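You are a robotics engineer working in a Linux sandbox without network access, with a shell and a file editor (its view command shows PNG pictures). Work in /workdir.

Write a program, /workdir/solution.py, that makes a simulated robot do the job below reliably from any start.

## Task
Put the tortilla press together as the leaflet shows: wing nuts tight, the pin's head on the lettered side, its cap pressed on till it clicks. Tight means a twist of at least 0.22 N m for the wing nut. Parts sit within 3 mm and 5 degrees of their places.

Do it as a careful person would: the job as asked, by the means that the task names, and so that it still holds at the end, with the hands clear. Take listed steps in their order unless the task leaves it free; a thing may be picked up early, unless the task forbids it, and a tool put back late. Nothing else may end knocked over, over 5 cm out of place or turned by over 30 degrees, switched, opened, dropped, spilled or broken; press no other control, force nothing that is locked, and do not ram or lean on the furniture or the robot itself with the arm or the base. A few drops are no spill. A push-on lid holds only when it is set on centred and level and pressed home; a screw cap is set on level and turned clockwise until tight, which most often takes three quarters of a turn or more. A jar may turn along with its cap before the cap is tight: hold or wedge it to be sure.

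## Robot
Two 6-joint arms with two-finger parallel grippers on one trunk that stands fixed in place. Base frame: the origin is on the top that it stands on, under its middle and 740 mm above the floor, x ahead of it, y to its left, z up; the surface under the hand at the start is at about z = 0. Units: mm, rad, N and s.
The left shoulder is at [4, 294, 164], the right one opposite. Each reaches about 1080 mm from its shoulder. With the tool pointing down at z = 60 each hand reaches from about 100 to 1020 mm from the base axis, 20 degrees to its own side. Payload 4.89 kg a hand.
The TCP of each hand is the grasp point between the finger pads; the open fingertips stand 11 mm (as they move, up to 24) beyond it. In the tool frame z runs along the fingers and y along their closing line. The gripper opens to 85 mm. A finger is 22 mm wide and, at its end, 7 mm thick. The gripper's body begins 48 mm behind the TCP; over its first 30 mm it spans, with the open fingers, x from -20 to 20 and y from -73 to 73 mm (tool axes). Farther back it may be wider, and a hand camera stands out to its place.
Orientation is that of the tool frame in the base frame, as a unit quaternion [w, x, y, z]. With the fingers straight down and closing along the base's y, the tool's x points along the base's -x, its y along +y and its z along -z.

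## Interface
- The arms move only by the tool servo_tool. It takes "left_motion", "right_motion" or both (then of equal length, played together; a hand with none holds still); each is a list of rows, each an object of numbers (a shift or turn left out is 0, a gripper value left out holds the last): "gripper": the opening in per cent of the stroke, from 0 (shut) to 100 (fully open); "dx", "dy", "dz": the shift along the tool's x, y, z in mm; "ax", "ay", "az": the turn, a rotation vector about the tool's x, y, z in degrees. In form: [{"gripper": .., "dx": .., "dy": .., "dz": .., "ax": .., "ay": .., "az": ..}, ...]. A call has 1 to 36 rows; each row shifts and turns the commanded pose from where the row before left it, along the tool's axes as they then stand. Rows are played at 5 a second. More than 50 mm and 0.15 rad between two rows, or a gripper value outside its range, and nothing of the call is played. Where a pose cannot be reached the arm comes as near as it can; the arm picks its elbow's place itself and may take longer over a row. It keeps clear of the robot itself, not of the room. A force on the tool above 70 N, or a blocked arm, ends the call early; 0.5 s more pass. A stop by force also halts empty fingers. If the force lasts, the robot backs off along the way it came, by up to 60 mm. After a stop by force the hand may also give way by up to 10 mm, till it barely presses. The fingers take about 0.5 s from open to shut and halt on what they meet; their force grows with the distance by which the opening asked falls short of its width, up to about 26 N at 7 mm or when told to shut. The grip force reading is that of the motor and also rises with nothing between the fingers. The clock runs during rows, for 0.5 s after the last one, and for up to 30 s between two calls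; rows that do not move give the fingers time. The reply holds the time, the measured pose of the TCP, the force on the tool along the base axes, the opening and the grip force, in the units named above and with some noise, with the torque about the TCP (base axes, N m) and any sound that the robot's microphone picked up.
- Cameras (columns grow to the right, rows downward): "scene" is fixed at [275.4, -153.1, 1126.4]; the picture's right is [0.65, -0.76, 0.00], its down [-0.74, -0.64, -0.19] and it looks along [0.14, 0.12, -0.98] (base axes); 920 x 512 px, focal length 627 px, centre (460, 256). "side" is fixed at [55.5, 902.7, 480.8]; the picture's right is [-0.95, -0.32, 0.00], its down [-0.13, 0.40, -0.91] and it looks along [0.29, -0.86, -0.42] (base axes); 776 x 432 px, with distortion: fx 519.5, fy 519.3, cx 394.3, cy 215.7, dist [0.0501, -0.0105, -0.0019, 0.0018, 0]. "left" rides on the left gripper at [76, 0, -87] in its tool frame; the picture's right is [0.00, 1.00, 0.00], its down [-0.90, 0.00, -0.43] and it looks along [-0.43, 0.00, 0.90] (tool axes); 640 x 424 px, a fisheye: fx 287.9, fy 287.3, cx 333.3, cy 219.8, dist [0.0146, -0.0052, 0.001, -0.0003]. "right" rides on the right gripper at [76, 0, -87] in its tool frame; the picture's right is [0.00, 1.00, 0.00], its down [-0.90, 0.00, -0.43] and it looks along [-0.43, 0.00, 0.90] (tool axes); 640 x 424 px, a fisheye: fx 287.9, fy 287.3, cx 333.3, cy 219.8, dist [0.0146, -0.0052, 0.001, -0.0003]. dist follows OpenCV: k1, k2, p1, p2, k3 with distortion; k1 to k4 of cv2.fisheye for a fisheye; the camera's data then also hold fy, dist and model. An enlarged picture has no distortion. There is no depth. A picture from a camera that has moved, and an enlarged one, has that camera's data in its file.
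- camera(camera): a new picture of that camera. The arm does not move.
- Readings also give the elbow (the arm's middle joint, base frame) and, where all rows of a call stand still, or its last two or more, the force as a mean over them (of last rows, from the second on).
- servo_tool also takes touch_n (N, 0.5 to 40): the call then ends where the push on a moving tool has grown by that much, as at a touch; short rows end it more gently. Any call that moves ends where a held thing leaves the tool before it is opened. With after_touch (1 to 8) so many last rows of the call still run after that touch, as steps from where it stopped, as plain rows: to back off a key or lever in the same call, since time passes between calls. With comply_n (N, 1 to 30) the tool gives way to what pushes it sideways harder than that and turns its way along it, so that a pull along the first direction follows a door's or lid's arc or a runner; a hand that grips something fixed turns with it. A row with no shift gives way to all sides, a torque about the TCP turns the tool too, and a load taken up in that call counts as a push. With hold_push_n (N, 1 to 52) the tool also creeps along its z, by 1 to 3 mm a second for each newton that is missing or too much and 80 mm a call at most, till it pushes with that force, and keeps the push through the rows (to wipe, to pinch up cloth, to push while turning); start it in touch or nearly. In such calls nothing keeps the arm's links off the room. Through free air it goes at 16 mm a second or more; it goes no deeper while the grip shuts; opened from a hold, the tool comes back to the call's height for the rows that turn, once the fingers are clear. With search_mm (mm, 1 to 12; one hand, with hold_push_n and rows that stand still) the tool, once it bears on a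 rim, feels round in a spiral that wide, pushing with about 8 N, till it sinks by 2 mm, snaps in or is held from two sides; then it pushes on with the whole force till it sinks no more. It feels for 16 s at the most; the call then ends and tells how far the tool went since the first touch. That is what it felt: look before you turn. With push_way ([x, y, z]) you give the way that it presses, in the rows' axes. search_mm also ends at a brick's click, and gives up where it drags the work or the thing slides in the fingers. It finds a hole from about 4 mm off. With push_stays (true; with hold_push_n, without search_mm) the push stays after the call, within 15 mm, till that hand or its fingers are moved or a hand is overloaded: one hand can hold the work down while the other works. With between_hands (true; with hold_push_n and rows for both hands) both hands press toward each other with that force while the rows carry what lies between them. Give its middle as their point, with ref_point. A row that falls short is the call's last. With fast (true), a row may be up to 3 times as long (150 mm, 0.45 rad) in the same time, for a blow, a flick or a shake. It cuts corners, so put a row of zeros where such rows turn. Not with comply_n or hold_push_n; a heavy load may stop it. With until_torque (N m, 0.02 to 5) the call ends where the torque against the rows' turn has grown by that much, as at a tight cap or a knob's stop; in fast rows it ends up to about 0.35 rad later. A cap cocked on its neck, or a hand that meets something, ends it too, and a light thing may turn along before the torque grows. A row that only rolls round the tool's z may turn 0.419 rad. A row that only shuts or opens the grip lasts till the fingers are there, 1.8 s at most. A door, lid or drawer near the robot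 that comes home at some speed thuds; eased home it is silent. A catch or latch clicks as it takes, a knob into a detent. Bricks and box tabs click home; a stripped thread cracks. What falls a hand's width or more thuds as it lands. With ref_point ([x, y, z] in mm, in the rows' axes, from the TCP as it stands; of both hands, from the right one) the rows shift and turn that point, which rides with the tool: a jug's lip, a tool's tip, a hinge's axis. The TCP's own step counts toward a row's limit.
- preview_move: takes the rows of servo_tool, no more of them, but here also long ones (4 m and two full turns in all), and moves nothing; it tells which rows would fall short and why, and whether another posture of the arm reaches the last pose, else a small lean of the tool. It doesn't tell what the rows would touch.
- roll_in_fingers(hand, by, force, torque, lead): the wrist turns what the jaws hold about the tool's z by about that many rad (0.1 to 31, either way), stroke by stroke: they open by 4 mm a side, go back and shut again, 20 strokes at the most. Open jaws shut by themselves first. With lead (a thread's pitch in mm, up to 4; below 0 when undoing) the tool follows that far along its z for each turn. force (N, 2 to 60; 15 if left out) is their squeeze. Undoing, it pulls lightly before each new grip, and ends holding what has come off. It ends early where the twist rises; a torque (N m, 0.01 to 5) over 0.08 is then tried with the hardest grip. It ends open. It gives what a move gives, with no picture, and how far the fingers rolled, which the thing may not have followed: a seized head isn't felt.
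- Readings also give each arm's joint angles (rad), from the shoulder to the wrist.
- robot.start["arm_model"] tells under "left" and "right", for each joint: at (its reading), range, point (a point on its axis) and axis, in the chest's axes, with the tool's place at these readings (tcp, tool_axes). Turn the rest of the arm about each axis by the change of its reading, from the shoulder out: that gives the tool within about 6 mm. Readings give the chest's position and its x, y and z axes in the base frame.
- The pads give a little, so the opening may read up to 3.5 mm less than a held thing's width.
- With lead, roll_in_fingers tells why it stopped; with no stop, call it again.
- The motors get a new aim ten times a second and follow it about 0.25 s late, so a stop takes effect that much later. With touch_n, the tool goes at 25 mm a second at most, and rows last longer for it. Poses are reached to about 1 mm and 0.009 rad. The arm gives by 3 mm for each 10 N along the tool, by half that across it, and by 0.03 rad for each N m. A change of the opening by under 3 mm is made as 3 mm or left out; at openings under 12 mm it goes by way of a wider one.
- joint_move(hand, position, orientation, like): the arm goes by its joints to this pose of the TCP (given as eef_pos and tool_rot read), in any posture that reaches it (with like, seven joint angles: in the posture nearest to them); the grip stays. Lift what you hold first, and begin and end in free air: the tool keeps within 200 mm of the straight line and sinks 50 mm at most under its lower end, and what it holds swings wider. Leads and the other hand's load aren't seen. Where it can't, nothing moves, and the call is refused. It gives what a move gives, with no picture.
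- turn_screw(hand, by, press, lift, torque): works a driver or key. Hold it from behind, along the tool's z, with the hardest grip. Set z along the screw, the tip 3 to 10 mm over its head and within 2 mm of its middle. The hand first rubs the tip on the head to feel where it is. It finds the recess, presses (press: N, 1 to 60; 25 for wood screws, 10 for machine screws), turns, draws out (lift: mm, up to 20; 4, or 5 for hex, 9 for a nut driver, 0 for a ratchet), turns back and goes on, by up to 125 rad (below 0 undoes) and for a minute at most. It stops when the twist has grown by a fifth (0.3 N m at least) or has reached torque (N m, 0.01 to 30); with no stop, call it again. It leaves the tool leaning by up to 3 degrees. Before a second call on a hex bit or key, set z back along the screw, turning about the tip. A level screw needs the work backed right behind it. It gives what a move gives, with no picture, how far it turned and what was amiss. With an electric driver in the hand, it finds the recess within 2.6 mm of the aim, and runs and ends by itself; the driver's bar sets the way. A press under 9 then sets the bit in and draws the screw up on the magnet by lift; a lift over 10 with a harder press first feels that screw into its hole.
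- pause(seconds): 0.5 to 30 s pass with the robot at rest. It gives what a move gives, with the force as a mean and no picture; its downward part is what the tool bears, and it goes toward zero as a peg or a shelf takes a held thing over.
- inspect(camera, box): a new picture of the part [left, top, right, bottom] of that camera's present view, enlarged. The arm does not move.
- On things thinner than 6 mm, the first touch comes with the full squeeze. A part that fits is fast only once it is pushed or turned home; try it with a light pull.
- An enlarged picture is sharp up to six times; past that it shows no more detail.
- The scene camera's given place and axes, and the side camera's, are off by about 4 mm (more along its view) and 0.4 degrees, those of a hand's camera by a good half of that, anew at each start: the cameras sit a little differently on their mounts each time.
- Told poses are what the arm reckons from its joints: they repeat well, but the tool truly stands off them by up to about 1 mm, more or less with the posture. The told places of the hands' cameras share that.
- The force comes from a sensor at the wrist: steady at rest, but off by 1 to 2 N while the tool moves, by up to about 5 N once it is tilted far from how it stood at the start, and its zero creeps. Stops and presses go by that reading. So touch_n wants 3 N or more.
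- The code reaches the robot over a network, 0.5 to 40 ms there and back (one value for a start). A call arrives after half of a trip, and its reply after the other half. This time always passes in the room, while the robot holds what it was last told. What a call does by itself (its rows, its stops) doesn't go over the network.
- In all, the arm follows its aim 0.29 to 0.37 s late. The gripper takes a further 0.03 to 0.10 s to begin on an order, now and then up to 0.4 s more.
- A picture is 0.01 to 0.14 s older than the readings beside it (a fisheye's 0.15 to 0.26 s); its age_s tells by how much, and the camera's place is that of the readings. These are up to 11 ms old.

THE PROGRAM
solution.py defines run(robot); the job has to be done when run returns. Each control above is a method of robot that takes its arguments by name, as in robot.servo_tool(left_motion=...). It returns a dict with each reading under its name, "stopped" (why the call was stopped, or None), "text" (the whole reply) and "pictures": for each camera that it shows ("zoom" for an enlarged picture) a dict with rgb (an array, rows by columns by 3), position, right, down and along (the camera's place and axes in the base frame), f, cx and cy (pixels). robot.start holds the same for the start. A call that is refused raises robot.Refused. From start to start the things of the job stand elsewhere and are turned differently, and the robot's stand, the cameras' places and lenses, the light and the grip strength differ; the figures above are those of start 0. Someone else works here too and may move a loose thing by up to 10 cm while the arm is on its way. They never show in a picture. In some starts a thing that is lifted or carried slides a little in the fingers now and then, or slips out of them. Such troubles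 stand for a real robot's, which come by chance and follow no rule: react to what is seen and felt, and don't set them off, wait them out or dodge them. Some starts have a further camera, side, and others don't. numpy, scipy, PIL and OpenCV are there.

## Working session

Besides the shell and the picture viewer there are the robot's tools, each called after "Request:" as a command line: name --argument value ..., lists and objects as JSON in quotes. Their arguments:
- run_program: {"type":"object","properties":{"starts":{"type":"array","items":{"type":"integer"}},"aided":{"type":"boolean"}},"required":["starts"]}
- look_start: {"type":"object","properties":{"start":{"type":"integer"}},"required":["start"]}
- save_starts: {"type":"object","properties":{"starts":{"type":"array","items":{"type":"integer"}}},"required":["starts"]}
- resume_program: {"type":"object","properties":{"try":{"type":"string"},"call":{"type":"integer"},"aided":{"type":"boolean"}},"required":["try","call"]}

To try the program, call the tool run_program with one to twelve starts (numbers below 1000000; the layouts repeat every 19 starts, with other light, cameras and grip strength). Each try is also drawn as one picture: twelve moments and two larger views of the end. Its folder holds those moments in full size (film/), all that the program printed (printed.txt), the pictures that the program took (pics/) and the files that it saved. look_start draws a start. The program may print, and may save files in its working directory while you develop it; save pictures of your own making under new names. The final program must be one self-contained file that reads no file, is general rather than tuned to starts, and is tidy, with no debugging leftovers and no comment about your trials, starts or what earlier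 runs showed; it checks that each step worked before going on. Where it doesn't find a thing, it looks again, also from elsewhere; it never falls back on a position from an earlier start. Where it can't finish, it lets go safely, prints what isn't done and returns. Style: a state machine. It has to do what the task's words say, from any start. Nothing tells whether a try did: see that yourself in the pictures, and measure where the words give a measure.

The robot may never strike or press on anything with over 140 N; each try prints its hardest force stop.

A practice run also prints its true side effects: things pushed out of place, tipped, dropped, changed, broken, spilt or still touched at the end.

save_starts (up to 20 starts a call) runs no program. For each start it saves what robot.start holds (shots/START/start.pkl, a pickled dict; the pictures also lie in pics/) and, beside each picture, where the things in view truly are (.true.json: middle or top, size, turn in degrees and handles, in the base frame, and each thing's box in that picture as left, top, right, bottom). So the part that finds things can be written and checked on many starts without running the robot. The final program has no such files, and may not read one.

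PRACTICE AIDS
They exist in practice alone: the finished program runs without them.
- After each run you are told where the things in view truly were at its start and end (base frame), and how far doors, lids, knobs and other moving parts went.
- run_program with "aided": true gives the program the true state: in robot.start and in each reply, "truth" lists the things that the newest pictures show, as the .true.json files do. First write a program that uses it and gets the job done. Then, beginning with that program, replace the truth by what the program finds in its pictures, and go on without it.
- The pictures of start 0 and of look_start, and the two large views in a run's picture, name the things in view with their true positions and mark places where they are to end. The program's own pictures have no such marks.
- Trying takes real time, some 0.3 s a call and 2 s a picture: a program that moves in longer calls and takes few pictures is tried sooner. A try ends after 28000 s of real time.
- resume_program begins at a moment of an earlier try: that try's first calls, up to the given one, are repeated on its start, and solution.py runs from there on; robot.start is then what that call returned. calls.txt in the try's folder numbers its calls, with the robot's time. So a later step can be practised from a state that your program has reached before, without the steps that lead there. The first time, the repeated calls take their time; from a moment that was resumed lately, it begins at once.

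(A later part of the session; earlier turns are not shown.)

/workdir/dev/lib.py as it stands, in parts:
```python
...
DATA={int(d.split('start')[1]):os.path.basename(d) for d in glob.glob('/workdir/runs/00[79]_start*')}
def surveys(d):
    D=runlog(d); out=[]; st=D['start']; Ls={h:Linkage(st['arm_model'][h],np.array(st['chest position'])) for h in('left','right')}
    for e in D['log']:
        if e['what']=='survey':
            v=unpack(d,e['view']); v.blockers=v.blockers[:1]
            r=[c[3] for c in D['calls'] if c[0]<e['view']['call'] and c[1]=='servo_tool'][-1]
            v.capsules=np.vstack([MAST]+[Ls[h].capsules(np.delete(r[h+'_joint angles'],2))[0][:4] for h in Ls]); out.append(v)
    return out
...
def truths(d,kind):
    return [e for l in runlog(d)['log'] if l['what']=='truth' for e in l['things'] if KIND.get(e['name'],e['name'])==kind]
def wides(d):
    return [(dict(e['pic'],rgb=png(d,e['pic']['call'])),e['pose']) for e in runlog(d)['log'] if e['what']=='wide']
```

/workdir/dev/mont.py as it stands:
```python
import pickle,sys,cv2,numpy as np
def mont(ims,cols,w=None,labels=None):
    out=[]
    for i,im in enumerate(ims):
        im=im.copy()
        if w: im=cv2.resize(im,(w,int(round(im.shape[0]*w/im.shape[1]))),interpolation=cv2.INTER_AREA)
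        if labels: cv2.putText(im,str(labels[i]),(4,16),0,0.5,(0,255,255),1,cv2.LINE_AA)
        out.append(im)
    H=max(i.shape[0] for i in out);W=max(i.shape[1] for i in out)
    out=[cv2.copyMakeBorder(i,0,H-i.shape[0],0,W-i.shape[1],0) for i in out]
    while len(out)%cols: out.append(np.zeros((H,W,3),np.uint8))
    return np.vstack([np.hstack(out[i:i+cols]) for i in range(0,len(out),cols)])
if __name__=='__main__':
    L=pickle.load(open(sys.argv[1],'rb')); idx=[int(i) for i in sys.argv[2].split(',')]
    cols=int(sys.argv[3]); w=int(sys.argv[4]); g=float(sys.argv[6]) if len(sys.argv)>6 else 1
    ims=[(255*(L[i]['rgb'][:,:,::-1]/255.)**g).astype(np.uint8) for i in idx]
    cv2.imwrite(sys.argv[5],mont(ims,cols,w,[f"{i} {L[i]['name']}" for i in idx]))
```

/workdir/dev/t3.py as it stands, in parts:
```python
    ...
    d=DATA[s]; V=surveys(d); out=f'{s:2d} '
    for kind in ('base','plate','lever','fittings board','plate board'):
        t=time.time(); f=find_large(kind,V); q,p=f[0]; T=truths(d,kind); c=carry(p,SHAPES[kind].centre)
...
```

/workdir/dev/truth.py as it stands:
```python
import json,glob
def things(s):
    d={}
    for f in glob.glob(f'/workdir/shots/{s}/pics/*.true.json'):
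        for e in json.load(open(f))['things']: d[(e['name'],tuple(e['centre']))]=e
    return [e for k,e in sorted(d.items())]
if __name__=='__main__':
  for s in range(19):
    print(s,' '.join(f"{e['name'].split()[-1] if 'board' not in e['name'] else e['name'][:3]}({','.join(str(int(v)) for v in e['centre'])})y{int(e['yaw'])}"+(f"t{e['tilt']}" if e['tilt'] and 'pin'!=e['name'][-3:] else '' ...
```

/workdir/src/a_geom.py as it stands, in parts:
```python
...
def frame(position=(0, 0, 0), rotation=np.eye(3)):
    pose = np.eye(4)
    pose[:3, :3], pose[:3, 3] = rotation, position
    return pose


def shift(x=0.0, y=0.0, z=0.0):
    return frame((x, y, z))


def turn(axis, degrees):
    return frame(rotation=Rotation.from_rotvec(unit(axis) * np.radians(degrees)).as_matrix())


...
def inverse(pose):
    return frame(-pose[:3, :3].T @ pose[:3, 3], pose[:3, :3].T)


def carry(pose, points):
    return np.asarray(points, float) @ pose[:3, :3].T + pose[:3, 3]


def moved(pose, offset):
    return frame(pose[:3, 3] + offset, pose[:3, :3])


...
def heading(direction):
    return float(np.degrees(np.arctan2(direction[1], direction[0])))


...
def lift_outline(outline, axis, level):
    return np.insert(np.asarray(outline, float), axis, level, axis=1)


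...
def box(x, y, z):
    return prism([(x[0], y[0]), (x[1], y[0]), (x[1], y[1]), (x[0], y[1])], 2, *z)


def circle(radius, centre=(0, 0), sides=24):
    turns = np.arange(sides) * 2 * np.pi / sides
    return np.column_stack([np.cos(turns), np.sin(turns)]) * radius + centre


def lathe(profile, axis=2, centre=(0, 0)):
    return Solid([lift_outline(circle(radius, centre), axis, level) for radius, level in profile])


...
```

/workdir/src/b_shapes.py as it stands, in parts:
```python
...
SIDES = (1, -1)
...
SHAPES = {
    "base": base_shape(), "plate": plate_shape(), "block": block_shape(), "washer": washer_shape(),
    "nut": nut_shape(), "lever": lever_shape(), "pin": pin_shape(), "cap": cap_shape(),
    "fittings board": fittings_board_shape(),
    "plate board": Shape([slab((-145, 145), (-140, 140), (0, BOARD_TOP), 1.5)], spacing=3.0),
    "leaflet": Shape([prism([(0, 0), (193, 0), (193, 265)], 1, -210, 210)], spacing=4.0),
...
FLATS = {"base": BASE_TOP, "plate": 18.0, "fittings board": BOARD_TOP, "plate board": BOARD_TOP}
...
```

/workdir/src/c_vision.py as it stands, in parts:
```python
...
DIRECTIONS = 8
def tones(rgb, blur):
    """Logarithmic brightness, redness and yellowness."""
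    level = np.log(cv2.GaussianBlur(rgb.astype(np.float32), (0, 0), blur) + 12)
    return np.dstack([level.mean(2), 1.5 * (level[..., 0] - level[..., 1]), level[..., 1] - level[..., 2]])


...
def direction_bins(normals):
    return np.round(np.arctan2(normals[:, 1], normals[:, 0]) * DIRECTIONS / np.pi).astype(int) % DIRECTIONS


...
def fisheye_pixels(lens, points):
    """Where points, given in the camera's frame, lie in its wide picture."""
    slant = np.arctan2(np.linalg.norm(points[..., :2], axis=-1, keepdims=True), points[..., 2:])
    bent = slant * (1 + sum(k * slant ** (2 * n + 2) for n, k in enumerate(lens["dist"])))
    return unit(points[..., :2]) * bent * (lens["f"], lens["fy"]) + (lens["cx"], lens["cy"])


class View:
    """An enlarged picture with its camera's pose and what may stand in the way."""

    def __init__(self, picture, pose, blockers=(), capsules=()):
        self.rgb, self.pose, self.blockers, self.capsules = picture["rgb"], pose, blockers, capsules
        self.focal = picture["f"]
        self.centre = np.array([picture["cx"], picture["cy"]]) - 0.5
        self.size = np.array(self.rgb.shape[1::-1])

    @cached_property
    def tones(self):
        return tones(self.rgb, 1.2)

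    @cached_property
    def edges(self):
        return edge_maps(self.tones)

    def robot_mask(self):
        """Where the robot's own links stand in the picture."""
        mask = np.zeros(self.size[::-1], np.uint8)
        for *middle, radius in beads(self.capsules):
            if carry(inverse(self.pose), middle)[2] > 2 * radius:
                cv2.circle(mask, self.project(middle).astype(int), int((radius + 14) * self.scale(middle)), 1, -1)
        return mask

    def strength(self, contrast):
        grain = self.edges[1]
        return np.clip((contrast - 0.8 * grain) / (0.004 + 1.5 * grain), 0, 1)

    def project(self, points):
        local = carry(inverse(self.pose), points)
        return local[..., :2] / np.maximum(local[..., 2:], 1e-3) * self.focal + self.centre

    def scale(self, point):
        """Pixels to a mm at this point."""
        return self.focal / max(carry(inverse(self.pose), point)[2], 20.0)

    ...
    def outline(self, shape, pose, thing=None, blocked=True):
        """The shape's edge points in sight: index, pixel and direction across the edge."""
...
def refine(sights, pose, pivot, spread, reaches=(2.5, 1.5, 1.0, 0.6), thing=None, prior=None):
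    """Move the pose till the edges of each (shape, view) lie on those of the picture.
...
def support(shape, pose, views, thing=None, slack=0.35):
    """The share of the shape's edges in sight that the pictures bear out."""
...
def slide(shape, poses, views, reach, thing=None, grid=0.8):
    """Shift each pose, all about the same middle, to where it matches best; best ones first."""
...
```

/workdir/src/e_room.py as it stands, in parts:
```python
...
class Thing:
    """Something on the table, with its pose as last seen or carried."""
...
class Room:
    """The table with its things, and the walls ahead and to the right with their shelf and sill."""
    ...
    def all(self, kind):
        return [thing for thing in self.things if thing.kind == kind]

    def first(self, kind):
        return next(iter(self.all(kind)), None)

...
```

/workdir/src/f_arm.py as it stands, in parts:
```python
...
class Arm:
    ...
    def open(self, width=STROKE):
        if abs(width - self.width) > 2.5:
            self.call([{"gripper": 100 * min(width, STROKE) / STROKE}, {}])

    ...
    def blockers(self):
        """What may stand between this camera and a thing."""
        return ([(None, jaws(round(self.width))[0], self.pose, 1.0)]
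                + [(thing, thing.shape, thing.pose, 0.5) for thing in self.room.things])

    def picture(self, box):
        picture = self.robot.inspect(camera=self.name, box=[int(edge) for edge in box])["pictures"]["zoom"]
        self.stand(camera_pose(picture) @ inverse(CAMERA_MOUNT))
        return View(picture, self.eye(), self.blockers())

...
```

```bash
cd /workdir; cat > dev/t5.py <<'E'
from lib import *
np.set_printoptions(precision=2,suppress=True,linewidth=200)
def col(V,P):
    o=[]
    for v in V:
        u=v.project(np.array(P,float))
        if ((u>5)&(u<v.size-6)).all(): x,y=u.astype(int); o.append(v.tones[y-2:y+3,x-2:x+3].mean((0,1)))
    return np.array(o)
R={}
for s in sorted(DATA):
    d=DATA[s]; V=surveys(d); T=lambda k:truths(d,k)[0]
    def at(k,x,y,z): e=T(k); return carry(shift(e['centre'][0],e['centre'][1],0)@turn(Z,e['yaw']),(x,y,z))
    for k,P in dict(table=(130,120,0),table2=(560,-420,0),teal=at('fittings board',-30,-40,10),teal2=at('fittings board',30,-60,10),base=at('base',40,0,24),plate=at('plate',-60,0,28),lever=at('lever',0,0,T('lever')['centre'][2]+12),paper=at('leaflet',0,-93,5),cap=T('cap')['centre'],block=T('block')['centre']).items():
        R.setdefault(k,[]).extend(col(V,P))
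for k,v in R.items(): print(k,*[n+str(np.percentile(np.array(v)[:,i],[0,10,50,90,100])) for i,n in enumerate('LRY')])
E
cd dev; python3 t5.py
```

```text
table L[4.83 4.86 5.05 5.25 5.36] R[0.14 0.22 0.27 0.34 0.38] Y[0.19 0.21 0.28 0.34 0.36]
table2 L[4.12 4.19 4.54 4.84 5.04] R[0.27 0.31 0.36 0.42 0.47] Y[0.3  0.36 0.4  0.47 0.51]
teal L[4.7  4.83 4.97 5.18 5.34] R[-0.44 -0.42 -0.36 -0.3  -0.26] Y[-0.05 -0.02  0.04  0.08  0.12]
teal2 L[4.28 4.76 4.95 5.14 5.27] R[-0.45 -0.43 -0.37 -0.29  0.61] Y[-0.05 -0.02  0.04  0.08  0.31]
base L[4.04 4.56 4.76 4.96 5.11] R[0.36 0.46 0.57 0.66 0.7 ] Y[0.1  0.18 0.27 0.34 0.39]
plate L[4.34 4.61 4.93 5.15 5.29] R[0.15 0.25 0.33 0.4  0.46] Y[0.32 0.35 0.42 0.46 0.51]
lever L[4.77 4.9  5.07 5.27 5.4 ] R[0.17 0.21 0.3  0.36 0.42] Y[0.25 0.27 0.34 0.4  0.44]
paper L[3.71 4.64 4.99 5.28 5.35] R[-0.04  0.05  0.1   0.21  0.8 ] Y[0.01 0.06 0.1  0.18 0.47]
cap L[3.73 3.83 4.34 5.05 5.4 ] R[0.39 0.71 1.62 1.83 1.9 ] Y[-0.08 -0.04  0.08  0.22  0.3 ]
block L[3.55 3.72 4.48 5.   5.18] R[0.25 0.38 0.64 0.73 0.76] Y[0.03 0.12 0.34 0.49 0.61]
```

```bash
cd /workdir; python3 - <<'E'
p='/workdir/src/c_vision.py'; s=open(p).read()
s=s.replace('''    def strength(self, contrast):''','''    def silhouette(self, solids, pose, grow=0.0):
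        """Where the solids, grown by so many mm, stand in the picture."""
        mask = np.zeros(self.size[::-1], np.uint8)
        for solid in solids:
            corners = carry(pose, solid.corners)
            if carry(inverse(self.pose), corners)[:, 2].min() > 15:
                hull = cv2.convexHull(np.round(self.project(corners)).astype(np.int32))
                cv2.fillConvexPoly(mask, hull, 1)
                cv2.polylines(mask, [hull], True, 1, 1 + round(2 * grow * self.scale(corners.mean(0))))
        return mask

    def colours(self, points, thing=None):
        """The tones at those of the points that are in sight."""
        pixels = np.round(self.project(points)).astype(int)
        seen = ((pixels >= 0) & (pixels < self.size)).all(1) & ~self.covered(points, thing)
        return self.tones[pixels[seen, 1], pixels[seen, 0]]

    def strength(self, contrast):''')
s=s.replace("    def robot_mask(self):","    @cached_property\n    def robot_mask(self):")
open(p,'w').write(s)
p='/workdir/src/e_room.py'; s=open(p).read()
s=s.replace("MAST = ","TABLE_WIDTH = 1200.0\nMAST = ")
open(p,'w').write(s)
E
cat > src/h_find.py <<'E'


# ---------------------------------------------------------------- finding the large things

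MAP_STEP = 2.0
MAP_X, MAP_Y = np.arange(40, 700, MAP_STEP), np.arange(-700, 640, MAP_STEP)
TEAL = np.array([-0.36, 0.04])
PAPER = np.array([0.09, 0.09])
# For each: the size and middle of its top face, and the heights at which that may lie.
FACES = {
    "base": ((300, 190), (0, 0, 23), (23,)),
    "plate": ((185, 180), (-117.5, 0, 17), (27, 17)),
    "plate board": ((290, 280), (0, 0, 9), (9,)),
    "fittings board": ((220, 240), (0, 0, 9), (9,)),
    "lever": ((256, 22), (122, 0, 12), (34, 24, 29)),
}


def table_edge(picture, eye, outward, across):
    """How far the wood of the table reaches outward, in a wide picture; None where no edge shows."""
    steps = np.arange(450, 850, 4.0)
    pixels = fisheye_pixels(picture, carry(inverse(eye), steps[:, None, None] * outward + across))
    strip = cv2.remap(tones(picture["rgb"], 0.7), pixels.astype(np.float32) - 0.5, None, cv2.INTER_LINEAR)
    fall = np.convolve(np.percentile(strip[..., 1], 60, axis=1), np.repeat([-0.2, 0.2], 5), "valid")
    return float(steps[fall.argmax() + 4] + 2) if fall.max() > 0.06 else None


def on_map(view, image, height):
    """An image of this view laid out on the table's map; zero where the view has nothing."""
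    pixels = view.project(np.stack(np.broadcast_arrays(MAP_X[:, None], MAP_Y, height), -1))
    return cv2.remap(image.astype(np.float32), pixels.astype(np.float32), None, cv2.INTER_LINEAR)


def open_ground(view, room, through=()):
    """Where the view shows the table, or things of the kinds that are looked through."""
    x, y = (MAP_X[0], room.front - 12), (room.right + 12, room.right + TABLE_WIDTH - 12)
    mask = view.silhouette([box(x, y, (0, 25))], frame()) > view.robot_mask
    for thing in room.things:
        mask &= view.silhouette(thing.shape.solids[thing.kind in through:], thing.pose, 3.5) == 0
    mask[:4], mask[-4:], mask[:, :4], mask[:, -4:] = 0, 0, 0, 0
    return mask


def blend(views, images, masks, height):
    """The mean on the map of the views' images, each where its mask holds."""
    weights = [on_map(view, mask, height)[..., None] > 0.99 for view, mask in zip(views, masks)]
    total = sum(np.atleast_3d(on_map(view, image, height)) * weight
                for view, image, weight in zip(views, images, weights))
    return (total / np.maximum(sum(weights), 1)).astype(np.float32)


def edge_lean(view, height):
    """For each cell of the map, twice the direction across its edge, as a vector that grows with the contrast."""
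    image = on_map(view, view.tones, height)
    gx, gy = cv2.Sobel(image, -1, 0, 1, scale=1 / 8), cv2.Sobel(image, -1, 1, 0, scale=1 / 8)
    xx, xy, yy = (gx * gx).sum(2), (gx * gy).sum(2), (gy * gy).sum(2)
    return np.dstack([xx - yy, 2 * xy]) / (xx + yy + 0.012 ** 2)[..., None]


def rectangles(views, masks, size, height, count):
    """The likeliest places of a level rectangle at this height: (x, y, yaw), best first."""
    weights = [on_map(view, mask, height)[..., None] > 0.99 for view, mask in zip(views, masks)]
    lean = sum(edge_lean(view, height) * weight for view, weight in zip(views, weights)) / np.maximum(sum(weights), 1)
    lean = cv2.GaussianBlur(lean.astype(np.float32), (0, 0), 0.8)
    cells = np.array(lean.shape[:2])
    length, width = (round(edge / MAP_STEP / 2) for edge in size)
    found = []
    for yaw in np.arange(0, 180, 2.0):
        axes = turn(Z, yaw)[:2, :2]
        extent = (np.abs(axes.T) @ cells).astype(int)
        origin = cells / 2 - axes @ extent / 2
        turned = cv2.warpAffine(lean @ turn(Z, 2 * yaw)[:2, 0].astype(np.float32),
                                np.column_stack([axes[::-1, ::-1], origin[::-1]]), tuple(extent[::-1]),
                                flags=cv2.INTER_LINEAR | cv2.WARP_INVERSE_MAP)
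        ends = cv2.blur(np.maximum(turned, 0), (2 * width + 1, 1))
        sides = cv2.blur(np.maximum(-turned, 0), (1, 2 * length + 1))
        score = sum(np.roll(np.sqrt(np.abs(edge)), side * step, axis) for side in SIDES
                    for edge, step, axis in ((ends, length, 0), (sides, width, 1)))
        for _ in range(3):
            best, cell = cv2.minMaxLoc(score)[1::2]
            cv2.circle(score, cell, 5, 0, -1)
            found.append((best, *((origin + axes @ cell[::-1]) * MAP_STEP + (MAP_X[0], MAP_Y[0])), yaw))
    places = []
    for _, x, y, yaw in sorted(found, reverse=True):
        if all(np.hypot(x - a, y - b) > 9 or abs((yaw - c + 90) % 180 - 90) > 5 for a, b, c in places):
            places.append((x, y, yaw))
    return places[:count]


def colour_fit(kind, pose, views):
    """How well the colours suit: the boards are teal up to their edges, and nothing else is."""
    size, middle, _ = FACES[kind]

    def teal_share(grow):
        corners = np.array([(1, 1), (-1, 1), (-1, -1), (1, -1), (1, 1)]) * (np.divide(size, 2) + grow)
        ring = np.vstack([np.linspace(a, b, 15) for a, b in zip(corners, corners[1:])])
        seen = np.vstack([view.colours(carry(pose, lift_outline(ring, 2, 1) + middle)) for view in views])
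        return np.sum(seen[:, 1] < -0.1) / (len(seen) + 1)

    return teal_share(-8) * (1 - teal_share(8)) if "board" in kind else 1 - teal_share(-7)


def fit_large(kind, pose, views, reaches=(6, 4, 2.5, 1.5), thing=None):
    shape = SHAPES[kind]
    spread = (8, 8, 0.3, 2, 0.3, 4) if kind == "lever" else (8, 8, 0.3, 0.02, 0.02, 4)
    return refine([(shape, view) for view in views], pose, pose @ shift(*shape.centre), spread, reaches, thing)


def find_flat(kind, views, room):
    """The best pose of a large thing with a flat top, and how well the pictures bear it out."""
    size, middle, heights = FACES[kind]
    masks = [open_ground(view, room, ("plate board", "fittings board")) for view in views]
    fits = []
    for height in heights:
        for x, y, yaw in rectangles(views, masks, size, height, 5):
            for flip in range(0, 360, 90 if abs(size[0] - size[1]) <= 10 else 180):
                pose = fit_large(kind, shift(x, y, height) @ turn(Z, yaw + flip) @ shift(*np.negative(middle)), views)
                fits.append((support(SHAPES[kind], pose, views, slack=1.5) * colour_fit(kind, pose, views), pose))
    return max(fits, key=lambda fit: fit[0])


def find_leaflet(views, room):
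    """The leaflet's pose from the edge where its paper meets the table, and how well that shows."""
    colours = blend(views, [view.tones[..., 1:] for view in views],
                    [open_ground(view, room, ("plate board", "fittings board")) for view in views], 3)
    teal = colours[colours[..., 0] < -0.2]
    cast = np.median(teal, 0) - TEAL if len(teal) > 500 else 0
    paper = (np.linalg.norm(colours - cast - PAPER, axis=2) < 0.1) & colours.any(2)
    paper = cv2.morphologyEx(paper.astype(np.uint8), cv2.MORPH_OPEN, np.ones((3, 3), np.uint8))
    count, labels, stats, _ = cv2.connectedComponentsWithStats(
        cv2.morphologyEx(paper, cv2.MORPH_CLOSE, np.ones((7, 7), np.uint8)))
    if count < 2:
        return 0.0, frame()
    cells = np.argwhere(labels == 1 + stats[1:, cv2.CC_STAT_AREA].argmax()) * MAP_STEP + (MAP_X[0], MAP_Y[0])
    fits = []
    for yaw in np.arange(-40, 41, 2.0):
        local = cells @ turn(Z, yaw)[:2, :2]
        foot = np.percentile(local[:, 0], 1)
        along = local[local[:, 0] < foot + 12, 1]
        fits.append((len(along), turn(Z, yaw) @ shift(foot, np.mean(np.percentile(along, (1, 99))))))
    pose = fit_large("leaflet", max(fits, key=lambda fit: fit[0])[1], views, (12, 8, 5, 3, 2))
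    return support(SHAPES["leaflet"], pose, views, slack=3), pose


# ---------------------------------------------------------------- finding the small things

WANTED = {"block": 2, "washer": 2, "nut": 2, "pin": 1, "cap": 1}
# The ways a thing may lie, as (roll, pitch, step of the yaw, range of the yaw); the usual ones first.
LIES = {
    "block": ([(0, 0, 8, 360), (90, 0, 8, 360), (-90, 0, 8, 360), (180, 0, 8, 360)],
              [(roll, pitch, 8, 360) for roll in (0, 90, -90) for pitch in (15, -15)]
              + [(roll, 0, 8, 360) for roll in (25, -25)] + [(0, 90, 12, 360), (0, -90, 12, 360)]),
    "washer": ([(0, 0, 360, 360)], [(25, 0, 45, 360), (55, 0, 30, 360)]),
    "nut": ([(0, 0, 10, 180), (114, 0, 10, 360)],
            [(roll, pitch, 12, 360) for roll, pitch in ((0, 22), (0, 50), (25, 0), (55, 0), (85, 0), (145, 0),
                                                        (180, 0), (110, 22), (110, -22), (30, 30), (-30, 30))]),
    "pin": ([(93, 0, 4, 360)], [(80, 0, 4, 360), (104, 0, 4, 360), (0, 0, 360, 360)]),
    "cap": ([(0, 0, 360, 360), (180, 0, 360, 360), (90, 0, 15, 360)], [(35, 0, 30, 360), (65, 0, 20, 360),
                                                                      (115, 0, 20, 360), (145, 0, 30, 360)]),
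}


def strange_edges(view, room):
    """The edges that no known thing accounts for, and where the view can tell."""
    mask = open_ground(view, room, FLATS)
    known = np.zeros((DIRECTIONS, *mask.shape), np.uint8)
    for thing in room.things:
        if thing.kind in FLATS:
            _, pixels, normals = view.outline(thing.shape, thing.pose, thing, blocked=False)
            for bin_, pixel in zip(direction_bins(normals), np.round(pixels).astype(int)):
                cv2.circle(known[bin_], pixel, round(5 * view.scale(thing.middle)), 1, -1)
    known = known | np.roll(known, 1, 0) | np.roll(known, -1, 0)
    contrast = (view.edges[0] * (known == 0)).max(0) * mask
    return view.strength(contrast) * contrast / (contrast + 0.03), mask


def strange_spots(views, room):
    """The map of unaccounted edges, gathered over the size of a small part."""
    edges, masks = zip(*(strange_edges(view, room) for view in views))
    return cv2.GaussianBlur(blend(views, [cv2.blur(image, (3, 3)) for image in edges], masks, 14), (0, 0), 3)


def fit_small(kind, pose, views, reaches, thing=None, spread=(3, 3, 3, 10, 10, 10)):
    shape = SHAPES[kind]
    return refine([(shape, view) for view in views], pose, frame(carry(pose, shape.centre)), spread, reaches, thing)


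def identify(kind, lies, views, point, reach, grid, thing=None, tries=5):
    """Fits of a small thing that lies within reach of the point: (support, pose), best first."""
    shape = SHAPES[kind]
    poses = [moved(turn(Z, yaw) @ turn(Y, pitch) @ turn(X, roll) @ shift(*-shape.centre), point)
             for roll, pitch, step, whole in lies for yaw in range(0, whole, step)]
    fits = [fit_small(kind, pose, views, grid * np.array([2.5, 1.8, 1.2, 0.8]), thing)
            for pose in slide(shape, poses, views, reach, thing, grid)[:tries]]
    return sorted(((support(shape, pose, views, thing, 0.45 * grid), pose) for pose in fits), key=lambda fit: -fit[0])


def redness(kind, pose, views):
    corners = SHAPES[kind].solids[0].corners
    points = carry(pose, (corners + corners.mean(0)) / 2)
    seen = np.vstack([view.colours(points) for view in views])
    return float(np.median(seen[:, 1])) if len(seen) else 0.0


def name_spot(kinds, views, room, point):
    """The kind of thing that best accounts for the edges at a point: (merit, kind, pose)."""
    views = [view for view in views if len(view.colours(point[None]))]
    strange = [strange_edges(view, room)[0] for view in views]
    near = [view.silhouette([lathe([(24, -1), (24, 1)])], frame(point)) for view in views]
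    options = []
    for kind in kinds:
        shape = SHAPES[kind]
        reach = min(shape.radius, 42)
        share, pose = identify(kind, LIES[kind][0], views, point, (reach, reach, 6), 1.6, tries=3)[0]
        inside = sum(np.sum(edges * zone * view.silhouette(shape.solids, pose, 2.5))
                     for edges, zone, view in zip(strange, near, views))
        covered = inside / (1e-6 + sum(np.sum(edges * zone) for edges, zone in zip(strange, near)))
        red = redness(kind, pose, views)
        suits = red > 0.6 if kind == "cap" else 0.15 < red < 1.0 if kind == "block" else red < 0.6
        options.append((share * covered ** 0.5 * (1 if suits else 0.4), kind, pose, share, covered, red))
    return sorted(options, key=lambda option: -option[0])
E
cat > dev/t6.py <<'E'
from lib import *
cv2.setNumThreads(1)
for s in map(int,sys.argv[1].split(',')):
    d=DATA[s]; V=surveys(d); out=f'{s:2d} '; room=Room(); t=time.time()
    pr,er=wides(d)[0]; room.right=-table_edge(pr,er,-Y,np.arange(200,660,8.)[:,None]*X); room.front=table_edge(pr,er,X,np.r_[-560:-240:6.][:,None]*Y)
    def add(kind,p):
        th=Thing(kind,p); room.things.append(th)
        for v in V: v.blockers.append((th,th.shape,p,.5))
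    for kind in ('base','plate','plate board','fittings board','leaflet','lever'):
        q,p=find_leaflet(V,room) if kind=='leaflet' else find_flat(kind,V,room); T=truths(d,kind); c=carry(p,SHAPES[kind].centre)
        e=np.round(c-T[0]['centre']).astype(int).tolist()+[round((heading(p[:3,0])-T[0]['yaw']-90*(kind=='leaflet')+180)%360-180)] if T else [0]
        out+=f"{kind[:5]} {q:.2f} {e if max(np.abs(e))>3 else ''}| "
        add(kind,p)
    pickle.dump(([(t.kind,t.pose) for t in room.things],room.front,room.right),open(f'/tmp/room{s}.pkl','wb'))
    print(out.replace(', ',','),round(time.time()-t),flush=True)
    m=strange_spots(V,room); cv2.imwrite(f'/tmp/spots{s}.png',np.clip(np.sqrt(m/.3)*255,0,255).astype(np.uint8)[::-1,::-1])
E
cat > dev/par.sh <<'E'
#!/bin/bash
export OMP_NUM_THREADS=1 OPENBLAS_NUM_THREADS=1; cd /workdir/dev
python3 $1 ${2:-0,1,2,3,4,5,6,7,8} > /tmp/a.txt 2>&1 &  python3 $1 ${3:-9,10,11,12,13,14,15,16,18} > /tmp/b.txt 2>&1; wait; cat /tmp/a.txt /tmp/b.txt
E
chmod +x dev/par.sh; dev/par.sh t6.py; python3 - <<'E'
import sys; sys.path.insert(0,'/workdir/dev')
from lib import *
cv2.imwrite('/workdir/my/a.png',mont([cv2.imread(f'/tmp/spots{s}.png') for s in sorted(DATA)],4,400,sorted(DATA)))
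E
```

```text
 0 base 0.77 | plate 0.79 | plate 0.57 | fitti 0.56 | leafl 0.84 [3,-7,1,0]| lever 0.81 [0,2,-5,1]|  12
 1 base 0.67 [3,1,-4,0]| plate 0.77 | plate 0.67 [0,3,1,180]| fitti 0.73 | leafl 0.85 [5,3,-3,1]| lever 0.85 |  12
 2 base 0.80 | plate 0.77 | plate 0.85 [1,-1,2,180]| fitti 0.67 | leafl 0.88 | lever 0.95 |  11
 3 base 0.77 | plate 0.80 | plate 0.53 | fitti 0.74 | leafl 0.84 [4,2,3,0]| lever 0.17 [-16,-702,-5,-170]|  11
 4 base 0.64 [3,-4,-3,0]| plate 0.77 | plate 0.86 [2,-2,1,180]| fitti 0.72 | leafl 0.86 [6,-3,-3,0]| lever 0.89 |  11
 5 base 0.77 | plate 0.83 | plate 0.86 | fitti 0.73 | leafl 0.90 | lever 0.96 |  11
 6 base 0.56 | plate 0.82 | plate 0.86 | fitti 0.76 | leafl 0.64 [2,-10,1,1]| lever 0.71 [-4,-3,0,180]|  10
 7 base 0.80 | plate 0.73 | plate 0.86 | fitti 0.71 | leafl 0.89 | lever 0.91 |  11
 8 base 0.77 | plate 0.87 | plate 0.63 [0,0,2,-180]| fitti 0.62 | leafl 0.72 [5,-8,-1,0]| lever 0.70 [0,-1,-3,-179]|  12
 9 base 0.86 | plate 0.87 | plate 0.79 [0,-1,1,180]| fitti 0.67 | leafl 0.67 [2,-15,1,0]| lever 0.76 |  12
10 base 0.61 | plate 0.59 | plate 0.76 [-1,0,5,0]| fitti 0.70 | leafl 0.89 [0,-3,5,0]| lever 0.53 |  12
11 base 0.66 | plate 0.73 | plate 0.85 [0,1,1,-180]| fitti 0.66 | leafl 0.87 | lever 0.96 |  11
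12 base 0.73 | plate 0.87 | plate 0.81 | fitti 0.61 | leafl 0.88 | lever 0.94 |  11
13 base 0.82 | plate 0.79 | plate 0.85 | fitti 0.69 | leafl 0.87 | lever 0.93 |  11
14 base 0.69 | plate 0.84 | plate 0.84 | fitti 0.70 | leafl 0.88 [5,-1,-1,0]| lever 0.85 [1,1,-7,0]|  10
15 base 0.71 | plate 0.85 | plate 0.60 | fitti 0.71 | leafl 0.83 [0,0,4,-1]| lever 0.87 |  10
16 base 0.76 | plate 0.65 | plate 0.88 [-1,0,1,180]| fitti 0.65 | leafl 0.88 | lever 0.96 |  11
18 base 0.74 | plate 0.81 | plate 0.81 | fitti 0.69 | leafl 0.89 | lever 0.68 |  11
```

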